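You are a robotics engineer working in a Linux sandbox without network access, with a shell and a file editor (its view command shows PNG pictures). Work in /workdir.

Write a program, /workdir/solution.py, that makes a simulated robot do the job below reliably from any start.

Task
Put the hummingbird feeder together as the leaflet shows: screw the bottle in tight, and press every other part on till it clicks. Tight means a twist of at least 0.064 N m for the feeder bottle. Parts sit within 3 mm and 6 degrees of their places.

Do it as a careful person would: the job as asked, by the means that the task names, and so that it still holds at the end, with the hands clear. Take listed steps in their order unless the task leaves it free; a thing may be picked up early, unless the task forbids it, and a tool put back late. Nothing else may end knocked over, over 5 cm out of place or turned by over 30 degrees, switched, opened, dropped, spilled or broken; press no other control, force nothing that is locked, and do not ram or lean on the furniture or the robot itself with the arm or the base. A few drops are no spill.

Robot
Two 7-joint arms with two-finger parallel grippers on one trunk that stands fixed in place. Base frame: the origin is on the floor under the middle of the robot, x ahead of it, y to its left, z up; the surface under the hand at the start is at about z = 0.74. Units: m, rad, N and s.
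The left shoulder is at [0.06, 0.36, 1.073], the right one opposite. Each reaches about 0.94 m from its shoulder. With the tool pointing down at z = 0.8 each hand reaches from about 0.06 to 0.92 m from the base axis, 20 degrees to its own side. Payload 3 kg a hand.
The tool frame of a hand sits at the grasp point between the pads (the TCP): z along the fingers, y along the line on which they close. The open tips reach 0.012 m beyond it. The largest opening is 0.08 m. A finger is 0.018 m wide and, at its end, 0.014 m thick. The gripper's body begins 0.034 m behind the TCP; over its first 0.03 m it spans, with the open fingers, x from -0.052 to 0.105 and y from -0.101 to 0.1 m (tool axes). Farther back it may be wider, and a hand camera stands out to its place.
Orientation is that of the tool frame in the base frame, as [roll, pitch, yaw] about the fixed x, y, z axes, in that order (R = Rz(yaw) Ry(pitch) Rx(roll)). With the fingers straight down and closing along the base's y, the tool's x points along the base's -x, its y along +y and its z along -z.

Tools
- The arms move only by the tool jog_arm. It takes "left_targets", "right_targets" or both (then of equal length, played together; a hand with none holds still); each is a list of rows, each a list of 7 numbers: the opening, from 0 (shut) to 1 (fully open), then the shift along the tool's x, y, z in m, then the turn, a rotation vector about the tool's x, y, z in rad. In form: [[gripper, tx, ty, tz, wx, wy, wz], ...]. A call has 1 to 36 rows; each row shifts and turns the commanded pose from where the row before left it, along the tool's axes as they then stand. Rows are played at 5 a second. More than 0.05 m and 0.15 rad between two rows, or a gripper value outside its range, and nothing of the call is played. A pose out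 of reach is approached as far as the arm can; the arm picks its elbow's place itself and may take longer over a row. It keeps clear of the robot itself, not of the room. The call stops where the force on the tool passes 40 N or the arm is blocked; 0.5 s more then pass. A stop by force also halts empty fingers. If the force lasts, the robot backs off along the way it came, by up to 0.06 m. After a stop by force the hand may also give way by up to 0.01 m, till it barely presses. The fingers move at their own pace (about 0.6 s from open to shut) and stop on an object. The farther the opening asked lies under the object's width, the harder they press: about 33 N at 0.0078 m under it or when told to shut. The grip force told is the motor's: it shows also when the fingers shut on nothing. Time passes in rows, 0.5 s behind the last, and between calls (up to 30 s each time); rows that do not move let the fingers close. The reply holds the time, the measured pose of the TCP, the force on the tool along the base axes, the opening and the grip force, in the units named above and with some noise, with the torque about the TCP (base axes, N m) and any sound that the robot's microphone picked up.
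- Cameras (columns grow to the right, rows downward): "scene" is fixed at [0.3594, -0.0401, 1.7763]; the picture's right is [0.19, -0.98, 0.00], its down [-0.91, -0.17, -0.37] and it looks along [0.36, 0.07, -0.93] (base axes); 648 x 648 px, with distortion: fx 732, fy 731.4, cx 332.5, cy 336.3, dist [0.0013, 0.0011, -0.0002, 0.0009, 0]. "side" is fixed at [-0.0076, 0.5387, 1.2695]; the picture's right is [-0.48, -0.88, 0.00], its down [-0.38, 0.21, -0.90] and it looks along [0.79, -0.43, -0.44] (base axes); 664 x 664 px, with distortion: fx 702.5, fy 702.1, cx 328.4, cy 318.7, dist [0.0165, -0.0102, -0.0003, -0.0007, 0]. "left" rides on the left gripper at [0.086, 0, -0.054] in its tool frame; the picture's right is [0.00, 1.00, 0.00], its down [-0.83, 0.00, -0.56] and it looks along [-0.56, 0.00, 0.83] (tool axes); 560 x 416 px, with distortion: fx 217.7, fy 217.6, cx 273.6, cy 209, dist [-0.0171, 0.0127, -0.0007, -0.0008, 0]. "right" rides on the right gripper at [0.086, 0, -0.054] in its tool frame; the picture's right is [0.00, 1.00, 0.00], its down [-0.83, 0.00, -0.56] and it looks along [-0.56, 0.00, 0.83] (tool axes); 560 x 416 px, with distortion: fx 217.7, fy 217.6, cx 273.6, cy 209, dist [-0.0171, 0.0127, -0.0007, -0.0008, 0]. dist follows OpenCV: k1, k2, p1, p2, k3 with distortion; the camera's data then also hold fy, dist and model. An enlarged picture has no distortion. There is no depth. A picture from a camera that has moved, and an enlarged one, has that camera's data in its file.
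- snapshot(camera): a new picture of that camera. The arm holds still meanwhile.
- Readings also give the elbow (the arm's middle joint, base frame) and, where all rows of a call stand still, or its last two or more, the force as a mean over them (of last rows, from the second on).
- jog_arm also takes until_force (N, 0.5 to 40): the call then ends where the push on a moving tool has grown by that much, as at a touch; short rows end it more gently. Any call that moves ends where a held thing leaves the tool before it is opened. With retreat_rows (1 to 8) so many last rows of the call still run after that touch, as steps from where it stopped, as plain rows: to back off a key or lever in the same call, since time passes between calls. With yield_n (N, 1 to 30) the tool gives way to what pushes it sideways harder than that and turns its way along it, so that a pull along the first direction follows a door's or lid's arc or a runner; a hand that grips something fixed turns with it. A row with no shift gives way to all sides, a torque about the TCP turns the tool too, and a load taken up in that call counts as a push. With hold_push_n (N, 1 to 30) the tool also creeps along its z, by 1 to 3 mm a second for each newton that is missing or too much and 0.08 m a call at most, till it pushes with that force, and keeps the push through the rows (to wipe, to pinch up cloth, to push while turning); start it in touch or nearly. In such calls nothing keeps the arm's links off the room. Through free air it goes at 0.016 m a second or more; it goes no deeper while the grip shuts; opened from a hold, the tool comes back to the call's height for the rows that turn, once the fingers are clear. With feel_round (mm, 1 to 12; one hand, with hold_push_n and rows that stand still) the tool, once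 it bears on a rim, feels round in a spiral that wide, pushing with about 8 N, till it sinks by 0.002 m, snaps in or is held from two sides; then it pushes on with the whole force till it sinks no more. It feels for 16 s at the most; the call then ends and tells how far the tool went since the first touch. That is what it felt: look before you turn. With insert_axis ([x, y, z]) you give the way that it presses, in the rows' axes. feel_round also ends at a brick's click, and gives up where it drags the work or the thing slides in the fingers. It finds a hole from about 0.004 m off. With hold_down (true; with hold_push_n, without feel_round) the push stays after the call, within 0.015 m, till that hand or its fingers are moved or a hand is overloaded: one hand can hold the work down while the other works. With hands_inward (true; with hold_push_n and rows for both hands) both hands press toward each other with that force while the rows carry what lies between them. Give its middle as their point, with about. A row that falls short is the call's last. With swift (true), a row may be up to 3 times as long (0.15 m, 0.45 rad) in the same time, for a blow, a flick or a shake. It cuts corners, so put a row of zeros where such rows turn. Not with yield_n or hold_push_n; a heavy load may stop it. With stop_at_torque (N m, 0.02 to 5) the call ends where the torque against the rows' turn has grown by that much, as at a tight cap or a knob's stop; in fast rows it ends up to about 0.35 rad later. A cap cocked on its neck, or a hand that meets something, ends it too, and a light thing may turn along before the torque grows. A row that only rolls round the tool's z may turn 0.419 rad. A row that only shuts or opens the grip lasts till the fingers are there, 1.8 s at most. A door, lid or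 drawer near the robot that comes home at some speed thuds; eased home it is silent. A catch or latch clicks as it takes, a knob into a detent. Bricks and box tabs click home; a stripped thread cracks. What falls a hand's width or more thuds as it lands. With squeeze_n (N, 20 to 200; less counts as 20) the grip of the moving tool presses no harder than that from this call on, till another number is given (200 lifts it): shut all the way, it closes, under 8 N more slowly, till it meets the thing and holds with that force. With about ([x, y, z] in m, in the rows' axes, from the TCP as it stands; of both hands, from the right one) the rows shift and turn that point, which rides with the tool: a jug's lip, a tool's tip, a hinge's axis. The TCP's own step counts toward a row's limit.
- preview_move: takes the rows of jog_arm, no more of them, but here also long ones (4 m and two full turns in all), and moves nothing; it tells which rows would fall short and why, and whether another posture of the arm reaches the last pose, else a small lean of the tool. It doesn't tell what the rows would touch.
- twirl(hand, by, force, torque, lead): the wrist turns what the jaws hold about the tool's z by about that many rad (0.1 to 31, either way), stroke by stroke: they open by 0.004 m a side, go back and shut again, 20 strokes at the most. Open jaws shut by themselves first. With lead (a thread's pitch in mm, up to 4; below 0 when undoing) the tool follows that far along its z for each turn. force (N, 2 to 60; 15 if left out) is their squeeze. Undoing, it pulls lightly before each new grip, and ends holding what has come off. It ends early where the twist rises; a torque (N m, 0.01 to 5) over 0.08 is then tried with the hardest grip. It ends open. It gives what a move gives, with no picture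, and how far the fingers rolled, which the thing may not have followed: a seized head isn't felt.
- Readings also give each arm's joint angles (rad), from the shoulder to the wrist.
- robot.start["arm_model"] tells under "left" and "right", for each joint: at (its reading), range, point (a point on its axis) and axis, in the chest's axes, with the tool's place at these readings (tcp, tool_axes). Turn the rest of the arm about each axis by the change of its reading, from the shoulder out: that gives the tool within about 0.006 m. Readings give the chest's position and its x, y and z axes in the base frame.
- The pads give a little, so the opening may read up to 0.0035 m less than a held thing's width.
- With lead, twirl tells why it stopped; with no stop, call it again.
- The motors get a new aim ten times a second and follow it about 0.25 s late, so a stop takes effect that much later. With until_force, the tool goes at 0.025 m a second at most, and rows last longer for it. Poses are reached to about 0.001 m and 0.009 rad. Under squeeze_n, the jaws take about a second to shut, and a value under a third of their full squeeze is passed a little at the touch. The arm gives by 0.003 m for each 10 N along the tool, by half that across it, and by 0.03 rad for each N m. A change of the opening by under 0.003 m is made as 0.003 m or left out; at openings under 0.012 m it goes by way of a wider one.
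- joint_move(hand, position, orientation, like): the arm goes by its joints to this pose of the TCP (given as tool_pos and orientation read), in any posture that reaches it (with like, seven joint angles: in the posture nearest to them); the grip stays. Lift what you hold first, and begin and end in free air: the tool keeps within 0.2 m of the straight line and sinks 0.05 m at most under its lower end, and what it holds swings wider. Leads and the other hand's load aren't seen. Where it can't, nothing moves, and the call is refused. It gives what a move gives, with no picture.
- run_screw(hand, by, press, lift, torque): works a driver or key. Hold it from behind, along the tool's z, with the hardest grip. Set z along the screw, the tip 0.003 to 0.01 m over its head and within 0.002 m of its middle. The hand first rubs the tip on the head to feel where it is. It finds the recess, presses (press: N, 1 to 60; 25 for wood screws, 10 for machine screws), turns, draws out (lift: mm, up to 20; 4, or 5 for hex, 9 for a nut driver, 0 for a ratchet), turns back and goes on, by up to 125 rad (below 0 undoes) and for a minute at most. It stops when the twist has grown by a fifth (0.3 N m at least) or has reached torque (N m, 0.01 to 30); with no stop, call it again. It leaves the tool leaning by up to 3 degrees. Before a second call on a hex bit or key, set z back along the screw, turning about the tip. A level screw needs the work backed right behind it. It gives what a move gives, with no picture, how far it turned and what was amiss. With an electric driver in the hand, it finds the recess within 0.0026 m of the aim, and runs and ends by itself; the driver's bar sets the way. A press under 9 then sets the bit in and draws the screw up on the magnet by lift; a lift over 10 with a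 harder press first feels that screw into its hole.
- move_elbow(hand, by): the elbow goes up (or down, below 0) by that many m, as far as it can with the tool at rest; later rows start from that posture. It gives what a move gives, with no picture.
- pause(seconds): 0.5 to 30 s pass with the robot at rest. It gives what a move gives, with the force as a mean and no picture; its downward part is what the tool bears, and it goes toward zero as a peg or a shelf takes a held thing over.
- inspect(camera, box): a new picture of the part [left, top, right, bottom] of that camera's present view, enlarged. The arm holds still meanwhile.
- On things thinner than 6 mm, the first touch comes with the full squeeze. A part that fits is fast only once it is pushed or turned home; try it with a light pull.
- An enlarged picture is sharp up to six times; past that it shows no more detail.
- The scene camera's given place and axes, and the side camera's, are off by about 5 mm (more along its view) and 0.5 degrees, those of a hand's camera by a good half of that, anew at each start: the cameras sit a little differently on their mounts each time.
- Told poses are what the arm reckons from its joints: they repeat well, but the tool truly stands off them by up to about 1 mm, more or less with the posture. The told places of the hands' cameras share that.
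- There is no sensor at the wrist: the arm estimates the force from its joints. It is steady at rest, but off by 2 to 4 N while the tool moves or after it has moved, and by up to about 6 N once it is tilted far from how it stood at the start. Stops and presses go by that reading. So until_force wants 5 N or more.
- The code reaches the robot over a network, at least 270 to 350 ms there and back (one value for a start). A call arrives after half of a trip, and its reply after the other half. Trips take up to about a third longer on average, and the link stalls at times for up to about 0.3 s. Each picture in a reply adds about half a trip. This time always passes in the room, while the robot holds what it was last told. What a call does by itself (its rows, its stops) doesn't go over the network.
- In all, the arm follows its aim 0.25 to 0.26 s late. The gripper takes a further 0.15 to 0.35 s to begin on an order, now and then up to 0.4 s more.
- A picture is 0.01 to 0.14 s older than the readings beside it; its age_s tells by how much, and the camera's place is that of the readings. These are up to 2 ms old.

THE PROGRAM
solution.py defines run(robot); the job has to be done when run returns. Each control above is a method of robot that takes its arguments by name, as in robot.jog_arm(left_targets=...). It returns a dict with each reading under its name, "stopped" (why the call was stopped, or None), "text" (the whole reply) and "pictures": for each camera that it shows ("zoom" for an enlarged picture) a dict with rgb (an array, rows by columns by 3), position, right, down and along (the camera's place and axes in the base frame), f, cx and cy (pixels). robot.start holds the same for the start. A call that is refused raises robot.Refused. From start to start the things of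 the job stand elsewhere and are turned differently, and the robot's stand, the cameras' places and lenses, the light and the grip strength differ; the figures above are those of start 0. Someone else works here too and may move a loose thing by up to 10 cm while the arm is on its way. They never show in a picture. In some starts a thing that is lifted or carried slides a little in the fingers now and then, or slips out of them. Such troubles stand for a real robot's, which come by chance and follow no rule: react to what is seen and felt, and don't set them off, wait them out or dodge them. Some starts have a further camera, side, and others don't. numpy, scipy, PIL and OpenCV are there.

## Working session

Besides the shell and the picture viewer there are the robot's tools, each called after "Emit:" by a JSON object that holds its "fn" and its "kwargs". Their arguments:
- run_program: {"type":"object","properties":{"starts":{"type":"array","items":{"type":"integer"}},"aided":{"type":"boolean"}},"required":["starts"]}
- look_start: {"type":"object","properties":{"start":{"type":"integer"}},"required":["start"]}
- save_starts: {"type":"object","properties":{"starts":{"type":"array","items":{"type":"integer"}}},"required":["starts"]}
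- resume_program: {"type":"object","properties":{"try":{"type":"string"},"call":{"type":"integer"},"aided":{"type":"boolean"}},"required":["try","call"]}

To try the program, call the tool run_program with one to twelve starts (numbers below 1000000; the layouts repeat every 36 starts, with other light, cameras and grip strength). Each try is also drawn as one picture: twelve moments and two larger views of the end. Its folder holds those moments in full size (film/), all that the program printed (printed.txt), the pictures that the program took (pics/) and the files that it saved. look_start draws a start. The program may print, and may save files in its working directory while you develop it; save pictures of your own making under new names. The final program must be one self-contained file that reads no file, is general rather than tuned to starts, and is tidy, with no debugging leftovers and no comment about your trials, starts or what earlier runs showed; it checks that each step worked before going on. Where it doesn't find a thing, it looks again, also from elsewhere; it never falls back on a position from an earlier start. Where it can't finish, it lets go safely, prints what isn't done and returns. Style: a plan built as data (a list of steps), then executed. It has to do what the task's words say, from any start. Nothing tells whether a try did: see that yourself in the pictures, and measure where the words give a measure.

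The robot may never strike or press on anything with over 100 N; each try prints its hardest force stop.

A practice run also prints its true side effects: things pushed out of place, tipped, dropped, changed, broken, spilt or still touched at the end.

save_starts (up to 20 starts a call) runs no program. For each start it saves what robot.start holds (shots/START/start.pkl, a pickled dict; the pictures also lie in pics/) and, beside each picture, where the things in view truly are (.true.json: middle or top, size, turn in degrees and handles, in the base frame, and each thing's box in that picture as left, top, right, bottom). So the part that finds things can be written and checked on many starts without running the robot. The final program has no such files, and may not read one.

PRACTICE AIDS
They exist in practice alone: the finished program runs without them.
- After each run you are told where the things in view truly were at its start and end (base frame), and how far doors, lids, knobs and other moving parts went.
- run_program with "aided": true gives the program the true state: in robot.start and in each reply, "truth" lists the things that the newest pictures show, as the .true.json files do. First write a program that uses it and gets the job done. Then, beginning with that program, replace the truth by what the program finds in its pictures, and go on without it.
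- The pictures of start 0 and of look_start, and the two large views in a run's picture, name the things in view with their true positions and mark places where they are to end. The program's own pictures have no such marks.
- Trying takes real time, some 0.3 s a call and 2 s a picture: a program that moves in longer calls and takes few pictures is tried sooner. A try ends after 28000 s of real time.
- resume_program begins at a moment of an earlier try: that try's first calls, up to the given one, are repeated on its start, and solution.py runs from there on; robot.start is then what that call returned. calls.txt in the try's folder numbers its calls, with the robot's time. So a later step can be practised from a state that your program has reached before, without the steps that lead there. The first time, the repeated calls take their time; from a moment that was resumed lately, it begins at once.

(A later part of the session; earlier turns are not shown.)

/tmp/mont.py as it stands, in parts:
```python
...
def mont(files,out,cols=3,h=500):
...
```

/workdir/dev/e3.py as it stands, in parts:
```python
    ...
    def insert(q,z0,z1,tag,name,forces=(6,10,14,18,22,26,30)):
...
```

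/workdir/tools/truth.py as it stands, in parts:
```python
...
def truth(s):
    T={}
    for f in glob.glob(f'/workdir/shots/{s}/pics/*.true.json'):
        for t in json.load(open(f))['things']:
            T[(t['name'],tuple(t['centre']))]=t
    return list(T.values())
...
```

View /tmp/a.png

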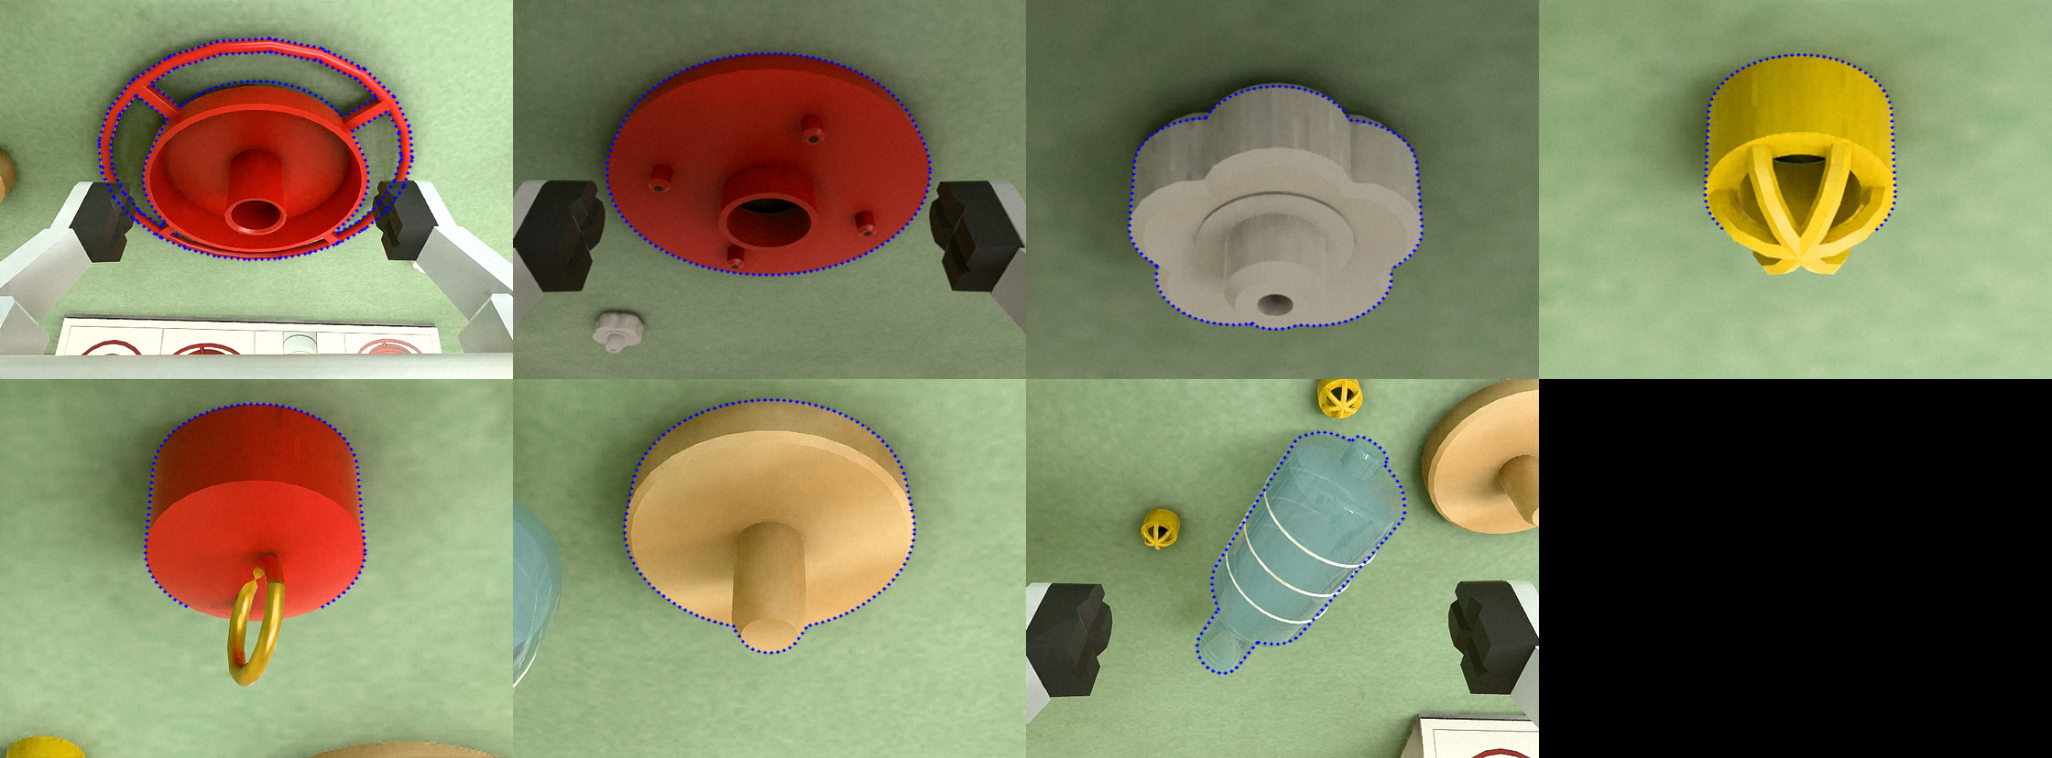

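```bash
cd /workdir; ls; ls dev tools runs; cat dev/base.py; cat dev/geo.py
```

```text
dev
pics
runs
shots
solution.py
src
start0
tools
dev:
base.py
e1.py
e2.py
e3.py
e4.py
e5.py
e6.py
e7.py
e8.py
geo.pkl
geo.py

runs:
003_start0
004_start1
005_start1
006_start1
007_start24
008_start24
009_start24
010_start24
011_start24
012_start16
012_start20
012_start24

tools:
colstat.py
meas.py
mont.py
truth.py
import numpy as np, cv2, pickle
from scipy.spatial.transform import Rotation as Rot
np.set_printoptions(precision=4,suppress=True,linewidth=200)
DOWN=np.diag([-1.,1,-1])
def Rz(a): return Rot.from_rotvec([0,0,a]).as_matrix()
def Ry(a): return Rot.from_rotvec([0,a,0]).as_matrix()
def ori(yaw=0,tilt=0): return Rz(yaw)@Ry(-tilt)@DOWN
class Arm:
    def __init__(s,robot,h):
        s.robot=robot; s.h=h; s.take(robot.start); s.g=min(1,s.gap/.08)
    def take(s,r):
        s.r=r; h=s.h
        s.p=np.array(r[h+'_tool_pos']); s.R=Rot.from_euler('xyz',r[h+'_orientation']).as_matrix()
        s.f=np.array(r[h+'_ft_force']); s.t=np.array(r[h+'_wrist_torque']); s.gap=r[h+'_finger_gap']
        return r
    def rows(s,p,R=None,step=.04,astep=.13,p0=None,R0=None):
        p0=s.p if p0 is None else p0; R0=s.R if R0 is None else R0
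        R=R0 if R is None else R; p=np.array(p,float)
        w=Rot.from_matrix(R0.T@R).as_rotvec()
        n=max(1,int(np.ceil(max(np.linalg.norm(p-p0)/step,np.linalg.norm(w)/astep))))
        out=[]
        for i in range(n):
            Ri=R0@Rot.from_rotvec(w*i/n).as_matrix()
            out.append([s.g,*(Ri.T@(p-p0)/n),*(w/n)])
        return out
    def jog(s,rows,**k):
        for i in range(0,len(rows),36):
            r=s.take(s.robot.jog_arm(**{s.h+'_targets':[[float(x) for x in q] for q in rows[i:i+36]]},**k))
        return r
    def go(s,p,R=None,step=.04,**k):
        return s.jog(s.rows(p,R,step),**k)
    def grip(s,g,**k):
        s.g=g; return s.jog([[g,0,0,0,0,0,0]],**k)
    def still(s,n=3,**k): return s.jog([[s.g,0,0,0,0,0,0]]*n,**k)
    def show(s,tag=''):
        r=s.r
        extra=[l for l in r['text'].split('\n') if not l.startswith(('left_','right_','chest','time','left joints','right joints','stopped'))]
        print(f"[{r['time']:.1f}] {tag} {s.h} p={s.p} rpy={np.array(r[s.h+'_orientation'])} f={s.f} t={s.t} gap={s.gap} gf={r[s.h+'_grasp_force']} stop={(r['stopped'] or '')[:90]} {extra}")
def find(r,name): return [t for t in r['truth'] if t['name']==name]
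def zoom(robot,cam,pic,P,half):
    d=np.array(P)-pic['position']; z=d@pic['along']
    u=pic['cx']+pic['f']*(d@pic['right'])/z; v=pic['cy']+pic['f']*(d@pic['down'])/z; h=pic['f']*half/z
    H,W=pic['rgb'].shape[:2]
    return robot.inspect(camera=cam,box=[int(max(0,u-h)),int(max(0,v-h)),int(min(W,u+h)),int(min(H,v+h))])
def goto(A,p,R=None,step=.04,tol=.0007,n=2):
    for i in range(n):
        A.jog(A.rows(p,R,step)+[[A.g,0,0,0,0,0,0]])
        if A.r['stopped']: A.show('STOP'); return
        if np.linalg.norm(A.p-p)<tol and (R is None or Rot.from_matrix(A.R.T@R).magnitude()<.005): return
def look(A): return A.robot.snapshot(camera=A.h)
def near(r,name,p):
    c=find(r,name); return min(c,key=lambda t:np.linalg.norm(np.array(t['centre'][:2])-p[:2]))
def press(A,forces,tag):
    for f in forces:
        A.still(6,hold_push_n=f); A.show(f'{tag} push {f}')
        if 'heard' in A.r['text'].lower(): break
def unload(A):
    A.jog([[A.g,*(A.R.T@[0,0,max(0,A.f[2])*.0003]),0,0,0]]+[[A.g,0,0,0,0,0,0]]*2); A.show('unload')

def short(t): return t['name'],t['centre'],t['yaw'],t['tilt'],t['foot_top_z']
"""Bundle fit of part geometry, part poses and hand-eye error on the collected views."""
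import sys,pickle,numpy as np,cv2
from scipy.spatial.transform import Rotation as Rot
from scipy.optimize import least_squares
np.set_printoptions(precision=4,suppress=True,linewidth=200)
def lathe(prof,n=48,at=(0,0)):
    a=np.arange(n)*2*np.pi/n
    return np.vstack([np.c_[at[0]+r*np.cos(a),at[1]+r*np.sin(a),np.full(n,z)] for r,z in prof])
BALL=np.array([[np.cos(a)*np.cos(b),np.sin(a)*np.cos(b),np.sin(b)] for b in np.radians(np.arange(-75,76,25)) for a in np.radians(np.arange(0,360,30))]+[[0,0,1],[0,0,-1]])
def pol(r,a,z=0): return np.array([r*np.cos(a),r*np.sin(a),z])
G={'nectar dish':dict(r0=.068,r1=.069,h=.022,R=.098,t=.0035,zr=.016,w=.0035,zs=.016,ts=.002),
 'feeder cover':dict(r=.074,r1=.074,h=.010),
 'feeder flower':dict(ro=.009,rp=.0075,z0=.001,z1=.009,c=.001,rs=.0055,hs=.0172),
 'bee guard':dict(r=.0086,h=.008),
 'hanger cap':dict(r=.019,h=.018),
 'draining peg':dict(r=.04,h=.011,c=.0015,rp=.009,hp=.038,rt=.007),
 'feeder bottle':dict(rn=.013,zn=.035,r=.028,zs=.058,zb=.136,rc=.022,zc=.143,rs=.007,L=.153)}
def pieces(name,g):
    if name=='nectar dish':
        P=[lathe([(g['r0'],0),(g['r1'],g['h'])],96)]
        N=NSEG
        for k in range(N): P.append(np.vstack([pol(g['R'],(k+j)*2*np.pi/N,g['zr'])+BALL*g['t'] for j in (0,1)]))
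        for k in range(4):
            P.append(np.array([[x,y,z] for x in (.066,.097) for y in (-g['w'],g['w']) for z in (g['zs']-g['ts'],g['zs']+g['ts'])])@Rot.from_rotvec([0,0,np.pi/4+k*np.pi/2]).as_matrix().T)
        return P,[lathe([(.018,0),(.018,.042)])]
    if name=='feeder cover': return [lathe([(g['r'],0),(g['r1'],g['h'])],96)],[lathe([(.022,0),(.022,.025)])]+[lathe([(.005,0),(.005,.02)],12,pol(.0505,k*np.pi/2)) for k in range(4)]
    if name=='feeder flower':
        return [lathe([(g['rp'],g['z0']),(g['rp'],g['z1']),(g['rp']-g['c'],g['z1']+g['c'])],32,pol(g['ro'],k*2*np.pi/5)) for k in range(5)]+[lathe([(g['rs'],.005),(g['rs'],g['hs']),(g['rs']-.0013,g['hs']+.0013)],32)],[lathe([(.009,0),(.009,.01)])]
    if name=='bee guard': return [lathe([(g['r'],0),(g['r'],g['h'])])],[lathe([(.0083,.009),(.007,.013),(.004,.0158),(.001,.0167)])]
    if name=='hanger cap': return [lathe([(g['r'],0),(g['r'],g['h'])])],[BALL*.011+[0,0,.03]]
    if name=='draining peg': return [lathe([(g['r'],0),(g['r'],g['h']),(g['r']-g['c'],g['h']+g['c'])],96),lathe([(g['rp'],.01),(g['rp'],g['hp']),(g['rt'],.042)])],[]
    if name=='feeder bottle':
        return [lathe([(g['rn'],0),(g['rn'],g['zn'])]),lathe([(g['rn'],g['zn']),(g['r'],g['zs']),(g['r'],g['zb']),(g['rc'],g['zc'])]),lathe([(g['rs'],.14),(g['rs'],g['L'])])],[]
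NSEG=24
def proj(c,fix,P):
    A=np.array([c['right'],c['down'],c['along']]); X=((P-c['position'])@A.T-fix[:3])@Rot.from_rotvec(fix[3:]).as_matrix()
    x=X[:,0]/X[:,2]; y=X[:,1]/X[:,2]
    if 'dist' in c:
        k1,k2,p1,p2,_=c['dist']; r=x*x+y*y; s=1+k1*r+k2*r*r
        x,y=x*s+2*p1*x*y+p2*(r+2*x*x),y*s+p1*(r+2*y*y)+2*p2*x*y
    return np.c_[c['cx']+c['f']*x,c['cy']+c.get('fy',c['f'])*y]
def ramp(x,a,b): return np.clip((x-a)/(b-a),0,1)
def cls(name,rgb,t0):
    im=rgb+8; u=np.log(im[...,0]/im[...,1])-t0[0]; v=np.log(im[...,2]/im[...,1])-t0[1]; L=np.log(im.sum(-1))-t0[2]
    if name in('nectar dish','feeder cover','hanger cap'): return ramp(u,.5,.9)
    if name=='feeder flower': return ramp(u,.04,.11)*ramp(v,.03,.1)*ramp(L,-1,-.6)
    if name=='bee guard': return ramp(-v,.4,.8)
    if name=='draining peg': return ramp(u,.14,.26)
    return ramp(v-u,.1,.26)*ramp(-u,-.06,0)
def world(name,pose,P):
    if name=='feeder bottle':
        return (P-[0,0,.0765])@(Rot.from_rotvec([0,0,pose[3]])*Rot.from_rotvec([0,-np.pi/2,0])).as_matrix().T+pose[:3]
    return P@Rot.from_rotvec([0,0,pose[3]]).as_matrix().T+pose[:3]
def measure(d,name,pose,g,fix,t0,mm):
    c=d['pic']; H,W=c['rgb'].shape[:2]; P,hid=pieces(name,g); mask=np.zeros((H,W),np.uint8); S=[]; o=0
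    for k,p in enumerate(P+hid):
        q=proj(c,fix,world(name,pose,p)); idx=cv2.convexHull(q.astype(np.float32),returnPoints=False)[:,0]
        cv2.fillConvexPoly(mask,np.round(q[idx]*16).astype(np.int32),1,8,4)
        if k<len(P):
            a=q[idx]; b=np.roll(a,-1,0); ln=np.linalg.norm(b-a,axis=1); cs=np.r_[0,np.cumsum(ln)]
            s=np.arange(3,cs[-1],7.); j=np.searchsorted(cs,s,side='right')-1; w=(s-cs[j])/ln[j]
            n=np.c_[(b-a)[j,1],-(b-a)[j,0]]/ln[j,None]; x=a[j]+(b-a)[j]*w[:,None]
            if ((x-a.mean(0))*n).sum()<0: n=-n
            S.append(np.c_[o+idx[j],o+np.roll(idx,-1)[j],w,x,n]); o+=len(p)
    S=np.vstack(S); x=S[:,3:5]; n=S[:,5:7]; pr=np.round(x+2.5*n).astype(int)
    ok=(pr[:,0]>4)&(pr[:,0]<W-4)&(pr[:,1]>4)&(pr[:,1]<H-4); S=S[ok]; pr=pr[ok]; S=S[mask[pr[:,1],pr[:,0]]==0]; x=S[:,3:5]; n=S[:,5:7]
    scale=c['f']/np.linalg.norm(pose[:3]-c['position']); w=int(mm*.001*scale)+2; k=3 if scale<5000 else 5
    t=np.arange(-w-k,w+k+1); X=(x[:,None]+t[None,:,None]*n[:,None]).astype(np.float32)
    im=cv2.GaussianBlur(c['rgb'].astype(np.float32),(0,0),.7); prof=cv2.remap(im,X[...,0],X[...,1],cv2.INTER_LINEAR,borderMode=cv2.BORDER_REPLICATE)
    s=cls(name,prof,t0); cs=np.c_[np.zeros(len(s)),np.cumsum(s,1)]; i=np.arange(k,len(t)-k)
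    E=((cs[:,i]-cs[:,i-k])-(cs[:,i+k+1]-cs[:,i+1]))/k; j=np.argmax(E-.15*np.abs(t[i])/w,1); r=np.arange(len(j)); e=E[r,j]; j=i[j]
    win=prof[r[:,None],j[:,None]+np.arange(-k,k+1)]; a=win[:,:1]; b=win[:,-1:]
    al=np.clip(((win-b)*(a-b)).sum(2)/(((a-b)**2).sum(2)+1e-6),0,1); off=t[j]-k+al.sum(1)-.5
    out=win[:,-1]+8; tab=(np.abs(np.log(out[:,0]/out[:,1])-t0[0])<.15)&(np.abs(np.log(out[:,2]/out[:,1])-t0[1])<.3)&(np.log(out.sum(1))-t0[2]>-1)
    ok=(e>.6)&tab
    return dict(i=S[ok,0].astype(int),j=S[ok,1].astype(int),w=S[ok,2:3],n=n[ok],e=(x+off[:,None]*n)[ok],scale=scale,all=x)
if __name__=='__main__':
    data=[]; fixes={}; poses={}; T0={}
    for s in (24,16,20):
        for d in pickle.load(open(f'/workdir/runs/012_start{s}/data.pkl','rb')):
            key=(s,d['hand']); d['key']=key
            if d['tag']!='survey' and 'dist' in d['pic'] and key not in T0:
                im=d['pic']['rgb'][100:260].reshape(-1,3)+8.; uv=np.c_[np.log(im[:,0]/im[:,1]),np.log(im[:,2]/im[:,1]),np.log(im.sum(1))]
                T0[key]=np.median(uv[(np.abs(uv[:,0]+.14)<.12)&(np.abs(uv[:,1]+.3)<.15)],0)
            if d['tag']=='survey' or 'dist' in d['pic']: continue
            t=[t for t in d['truth'] if t['name']==d['tag'] and np.linalg.norm(t['centre']-d['centre'])<.003]
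            if not t: continue
            t=t[0]; fixes[key]=np.zeros(6); d['pk']=(s,d['hand'],d['tag'])
            poses[d['pk']]=np.array([*t['centre'][:2],.768 if d['tag']=='feeder bottle' else .74,np.radians(t['yaw'])]); data.append(d)
    pose0={k:v.copy() for k,v in poses.items()}
    fk=list(fixes); pk=list(poses); gk=[(n,k) for n in G for k in G[n]]; g0=np.array([G[n][k] for n,k in gk])
    def unpack(x):
        o=0
        for k in fk: fixes[k]=x[o:o+6]; o+=6
        for k in pk: poses[k]=x[o:o+4]; o+=4
        for n,k in gk: G[n][k]=x[o]; o+=1
        return x[o:].reshape(-1,3)
    x=np.r_[np.zeros(6*len(fk)),np.concatenate([poses[k] for k in pk]),g0,np.zeros(3*len(data))]; x0=x.copy()
    for it,mm in enumerate((5,4,3,2,1.5,1,1,1)):
        jit=unpack(x)
        M=[measure(d,d['tag'],poses[d['pk']]+[*jit[i],0],G[d['tag']],fixes[d['key']],T0[d['key']],mm) for i,d in enumerate(data)]
        sig=np.r_[np.tile([.003]*3+[.006]*3,len(fk)),np.tile([.002,.002,.0005,.05],len(pk)),np.full(len(gk),.0015 if it>1 else 1e-5),np.full(3*len(data),.00015)]
        def res(i,x):
            jit=unpack(x); d=data[i]; m=M[i]; P=np.vstack(pieces(d['tag'],G[d['tag']])[0]); P=P[m['i']]*(1-m['w'])+P[m['j']]*m['w']
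            return ((proj(d['pic'],fixes[d['key']],world(d['tag'],poses[d['pk']]+[*jit[i],0],P))-m['e'])*m['n']).sum(1)/m['scale']
        Hs=np.diag(1/sig**2); gr=(x-x0)/sig**2; rms={}
        for i,d in enumerate(data):
            r=res(i,x); cols=list(range(6*fk.index(d['key']),6*fk.index(d['key'])+6))+[6*len(fk)+4*pk.index(d['pk'])+j for j in range(4)]+[6*len(fk)+4*len(pk)+j for j,(n,k) in enumerate(gk) if n==d['tag']]+[len(x)-3*len(data)+3*i+j for j in range(3)]
            J=np.array([(res(i,x+1e-6*(np.arange(len(x))==c))-r)/1e-6 for c in cols]).T
            w=1/(1+(r/(mm*.0003))**2)/.0003**2*min(1,60/max(1,len(r))); Hs[np.ix_(cols,cols)]+=J.T@(J*w[:,None]); gr[cols]+=J.T@(w*r); rms.setdefault(d['tag'],[]).append(np.median(np.abs(r))*1e3 if len(r) else np.nan)
        x=x-np.linalg.solve(Hs,gr); print(it,{k:round(np.nanmean(v),3) for k,v in rms.items()})
    jit=unpack(x); print('jitter',jit.std(0))
    for k in fk: print(k,fixes[k])
    for k in pk: print(k,(poses[k]-pose0[k]))
    for n in G: print(n,{k:round(float(v)*1e3,2) for k,v in G[n].items()})
    sys.path.insert(0,'/workdir/tools'); from mont import mont
    ims=[]
    for n in G:
        for i in [i for i,d in enumerate(data) if d['tag']==n][4:5]:
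            d=data[i]; m=measure(d,n,poses[d['pk']]+[*jit[i],0],G[n],fixes[d['key']],T0[d['key']],1); im=d['pic']['rgb'][:,:,::-1].copy()
            for p in m['all']: cv2.circle(im,tuple(np.round(p*16).astype(int)),20,(255,0,0),-1,cv2.LINE_AA,4)
            ims.append(im)
    mont(ims,'/tmp/a.png',4,380)
    pickle.dump((fixes,poses,T0),open('/workdir/dev/geo.pkl','wb'))
```

```bash
cd /workdir; cat tools/truth.py tools/mont.py; cat shots/0/pics/000_scene.true.json | head -80; cat start0/pics/000_left.json
```

```text
import pickle,json,glob,numpy as np
def truth(s):
    T={}
    for f in glob.glob(f'/workdir/shots/{s}/pics/*.true.json'):
        for t in json.load(open(f))['things']:
            T[(t['name'],tuple(t['centre']))]=t
    return list(T.values())
def start(s): return pickle.load(open(f'/workdir/shots/{s}/start.pkl','rb'))
import sys,cv2,numpy as np
def mont(files,out,cols=3,h=500):
    ims=[]
    for f in files:
        im=cv2.imread(f) if isinstance(f,str) else f
        s=min(h/im.shape[0],h*1.35/im.shape[1]); im=cv2.resize(im,None,fx=s,fy=s,interpolation=cv2.INTER_AREA if s<1 else cv2.INTER_CUBIC)
        if isinstance(f,str): cv2.putText(im,f.split('/')[-1][:-4],(4,16),0,.5,(255,255,0),1)
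        ims.append(im)
    W=max(i.shape[1] for i in ims);H=max(i.shape[0] for i in ims)
    rows=(len(ims)+cols-1)//cols
    M=np.zeros((rows*H,cols*W,3),np.uint8)
    for k,i in enumerate(ims): M[k//cols*H:k//cols*H+i.shape[0],k%cols*W:k%cols*W+i.shape[1]]=i
    cv2.imwrite(out,M)
if __name__=='__main__': mont(sys.argv[4:],sys.argv[1],int(sys.argv[2]),int(sys.argv[3]))
{"time_s": 0.0, "things": [{"name": "nectar dish", "centre": [0.801, 0.121, 0.761], "size": [0.203, 0.203, 0.042], "yaw": -84.0, "tilt": 0, "foot_top_z": [0.74, 0.782], "box": [218, 238, 349, 357]}, {"name": "feeder cover", "centre": [0.757, 0.376, 0.752], "size": [0.148, 0.148, 0.025], "yaw": 157.0, "tilt": 0, "foot_top_z": [0.74, 0.765], "box": [66, 249, 164, 340]}, {"name": "feeder flower", "centre": [0.569, 0.306, 0.749], "size": [0.032, 0.03, 0.018], "yaw": -42.0, "tilt": 0, "foot_top_z": [0.74, 0.758], "box": [111, 407, 135, 431]}, {"name": "bee guard", "centre": [0.707, -0.115, 0.748], "size": [0.018, 0.017, 0.016], "yaw": 33.0, "tilt": 0, "foot_top_z": [0.74, 0.756], "box": [421, 376, 434, 390]}, {"name": "feeder flower", "centre": [0.599, 0.068, 0.749], "size": [0.032, 0.03, 0.018], "yaw": 163.0, "tilt": 0, "foot_top_z": [0.74, 0.758], "box": [278, 418, 301, 441]}, {"name": "bee guard", "centre": [0.633, -0.251, 0.748], "size": [0.018, 0.017, 0.016], "yaw": -55.0, "tilt": 0, "foot_top_z": [0.74, 0.756], "box": [508, 442, 521, 455]}, {"name": "feeder flower", "centre": [0.649, 0.191, 0.749], "size": [0.032, 0.03, 0.018], "yaw": 52.0, "tilt": 0, "foot_top_z": [0.74, 0.758], "box": [203, 371, 226, 393]}, {"name": "bee guard", "centre": [0.67, -0.163, 0.748], "size": [0.018, 0.017, 0.016], "yaw": -17.0, "tilt": 0, "foot_top_z": [0.74, 0.756], "box": [450, 406, 464, 420]}, {"name": "feeder flower", "centre":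 [0.556, 0.149, 0.749], "size": [0.032, 0.03, 0.018], "yaw": -37.0, "tilt": 0, "foot_top_z": [0.74, 0.758], "box": [216, 436, 239, 460]}, {"name": "bee guard", "centre": [0.817, -0.076, 0.748], "size": [0.018, 0.017, 0.016], "yaw": 178.0, "tilt": 0, "foot_top_z": [0.74, 0.756], "box": [406, 304, 419, 317]}, {"name": "feeder bottle", "centre": [0.88, -0.237, 0.768], "size": [0.056, 0.056, 0.153], "yaw": -130.0, "tilt": 90, "foot_top_z": [0.74, 0.796], "box": [485, 244, 569, 327]}, {"name": "hanger cap", "centre": [0.812, -0.337, 0.76], "size": [0.038, 0.038, 0.04], "yaw": 121.0, "tilt": 0, "foot_top_z": [0.74, 0.78], "box": [571, 330, 600, 357]}, {"name": "draining peg", "centre": [0.792, -0.182, 0.761], "size": [0.08, 0.08, 0.042], "yaw": -72.0, "tilt": 0, "foot_top_z": [0.74, 0.782], "box": [453, 311, 508, 364]}]}{"position": [0.4913, 0.3555, 1.1133], "right": [0.001, 1.0, 0.0002], "down": [0.8274, -0.0009, 0.5617], "along": [0.5617, -0.0003, -0.8274], "f": 217.7, "cx": 273.6, "cy": 209.0, "fy": 217.6, "dist": [-0.0171, 0.0127, -0.0007, -0.0008, 0], "model": "radial", "age_s": 0.037}
```

```bash
cd /workdir; python3 tools/mont.py /tmp/a.png 2 560 start0/pics/000_scene.png start0/pics/000_side.png start0/pics/000_left.png start0/pics/000_right.png; cat > /tmp/lay.py <<'E'
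import sys; sys.path.insert(0,'/workdir/tools')
from truth import *; import cv2
from mont import mont
ims=[]
for s in range(36):
    im=np.full((330,480,3),255,np.uint8)
    P=lambda x,y:(int(240-y*300),int(330-x*300+20))
    for sh in (.36,-.36):
        cv2.circle(im,P(.06,sh),int(.80*300),(200,200,200),1); cv2.circle(im,P(.06,sh),3,(0,0,0),-1)
    for t in truth(s):
        n=t['name'];c=t['centre']
        col={'nectar dish':(0,0,255),'feeder cover':(0,0,150),'feeder flower':(150,150,150),'bee guard':(0,200,255),'hanger cap':(255,0,255),'draining peg':(0,120,160),'feeder bottle':(255,150,0)}.get(n)
        if col is None: print(s,n); continue
        if n=='feeder bottle':
            a=np.radians(t['yaw']); d=np.array([np.cos(a),np.sin(a)])
            cv2.line(im,P(*(c[:2]-d*.05)),P(*(c[:2]+d*.0)),col,16); cv2.line(im,P(*c[:2]),P(*(c[:2]+d*.0765)),col,7)
        else: cv2.circle(im,P(*c[:2]),int(t['size'][0]/2*300),col,-1)
    cv2.putText(im,str(s),(5,20),0,.7,(0,0,0),2); ims.append(im)
mont(ims[:18],'/tmp/l1.png',4,330); mont(ims[18:],'/tmp/l2.png',4,330)
E
python3 /tmp/lay.py
```

```text
27 leaflet
35 leaflet
```

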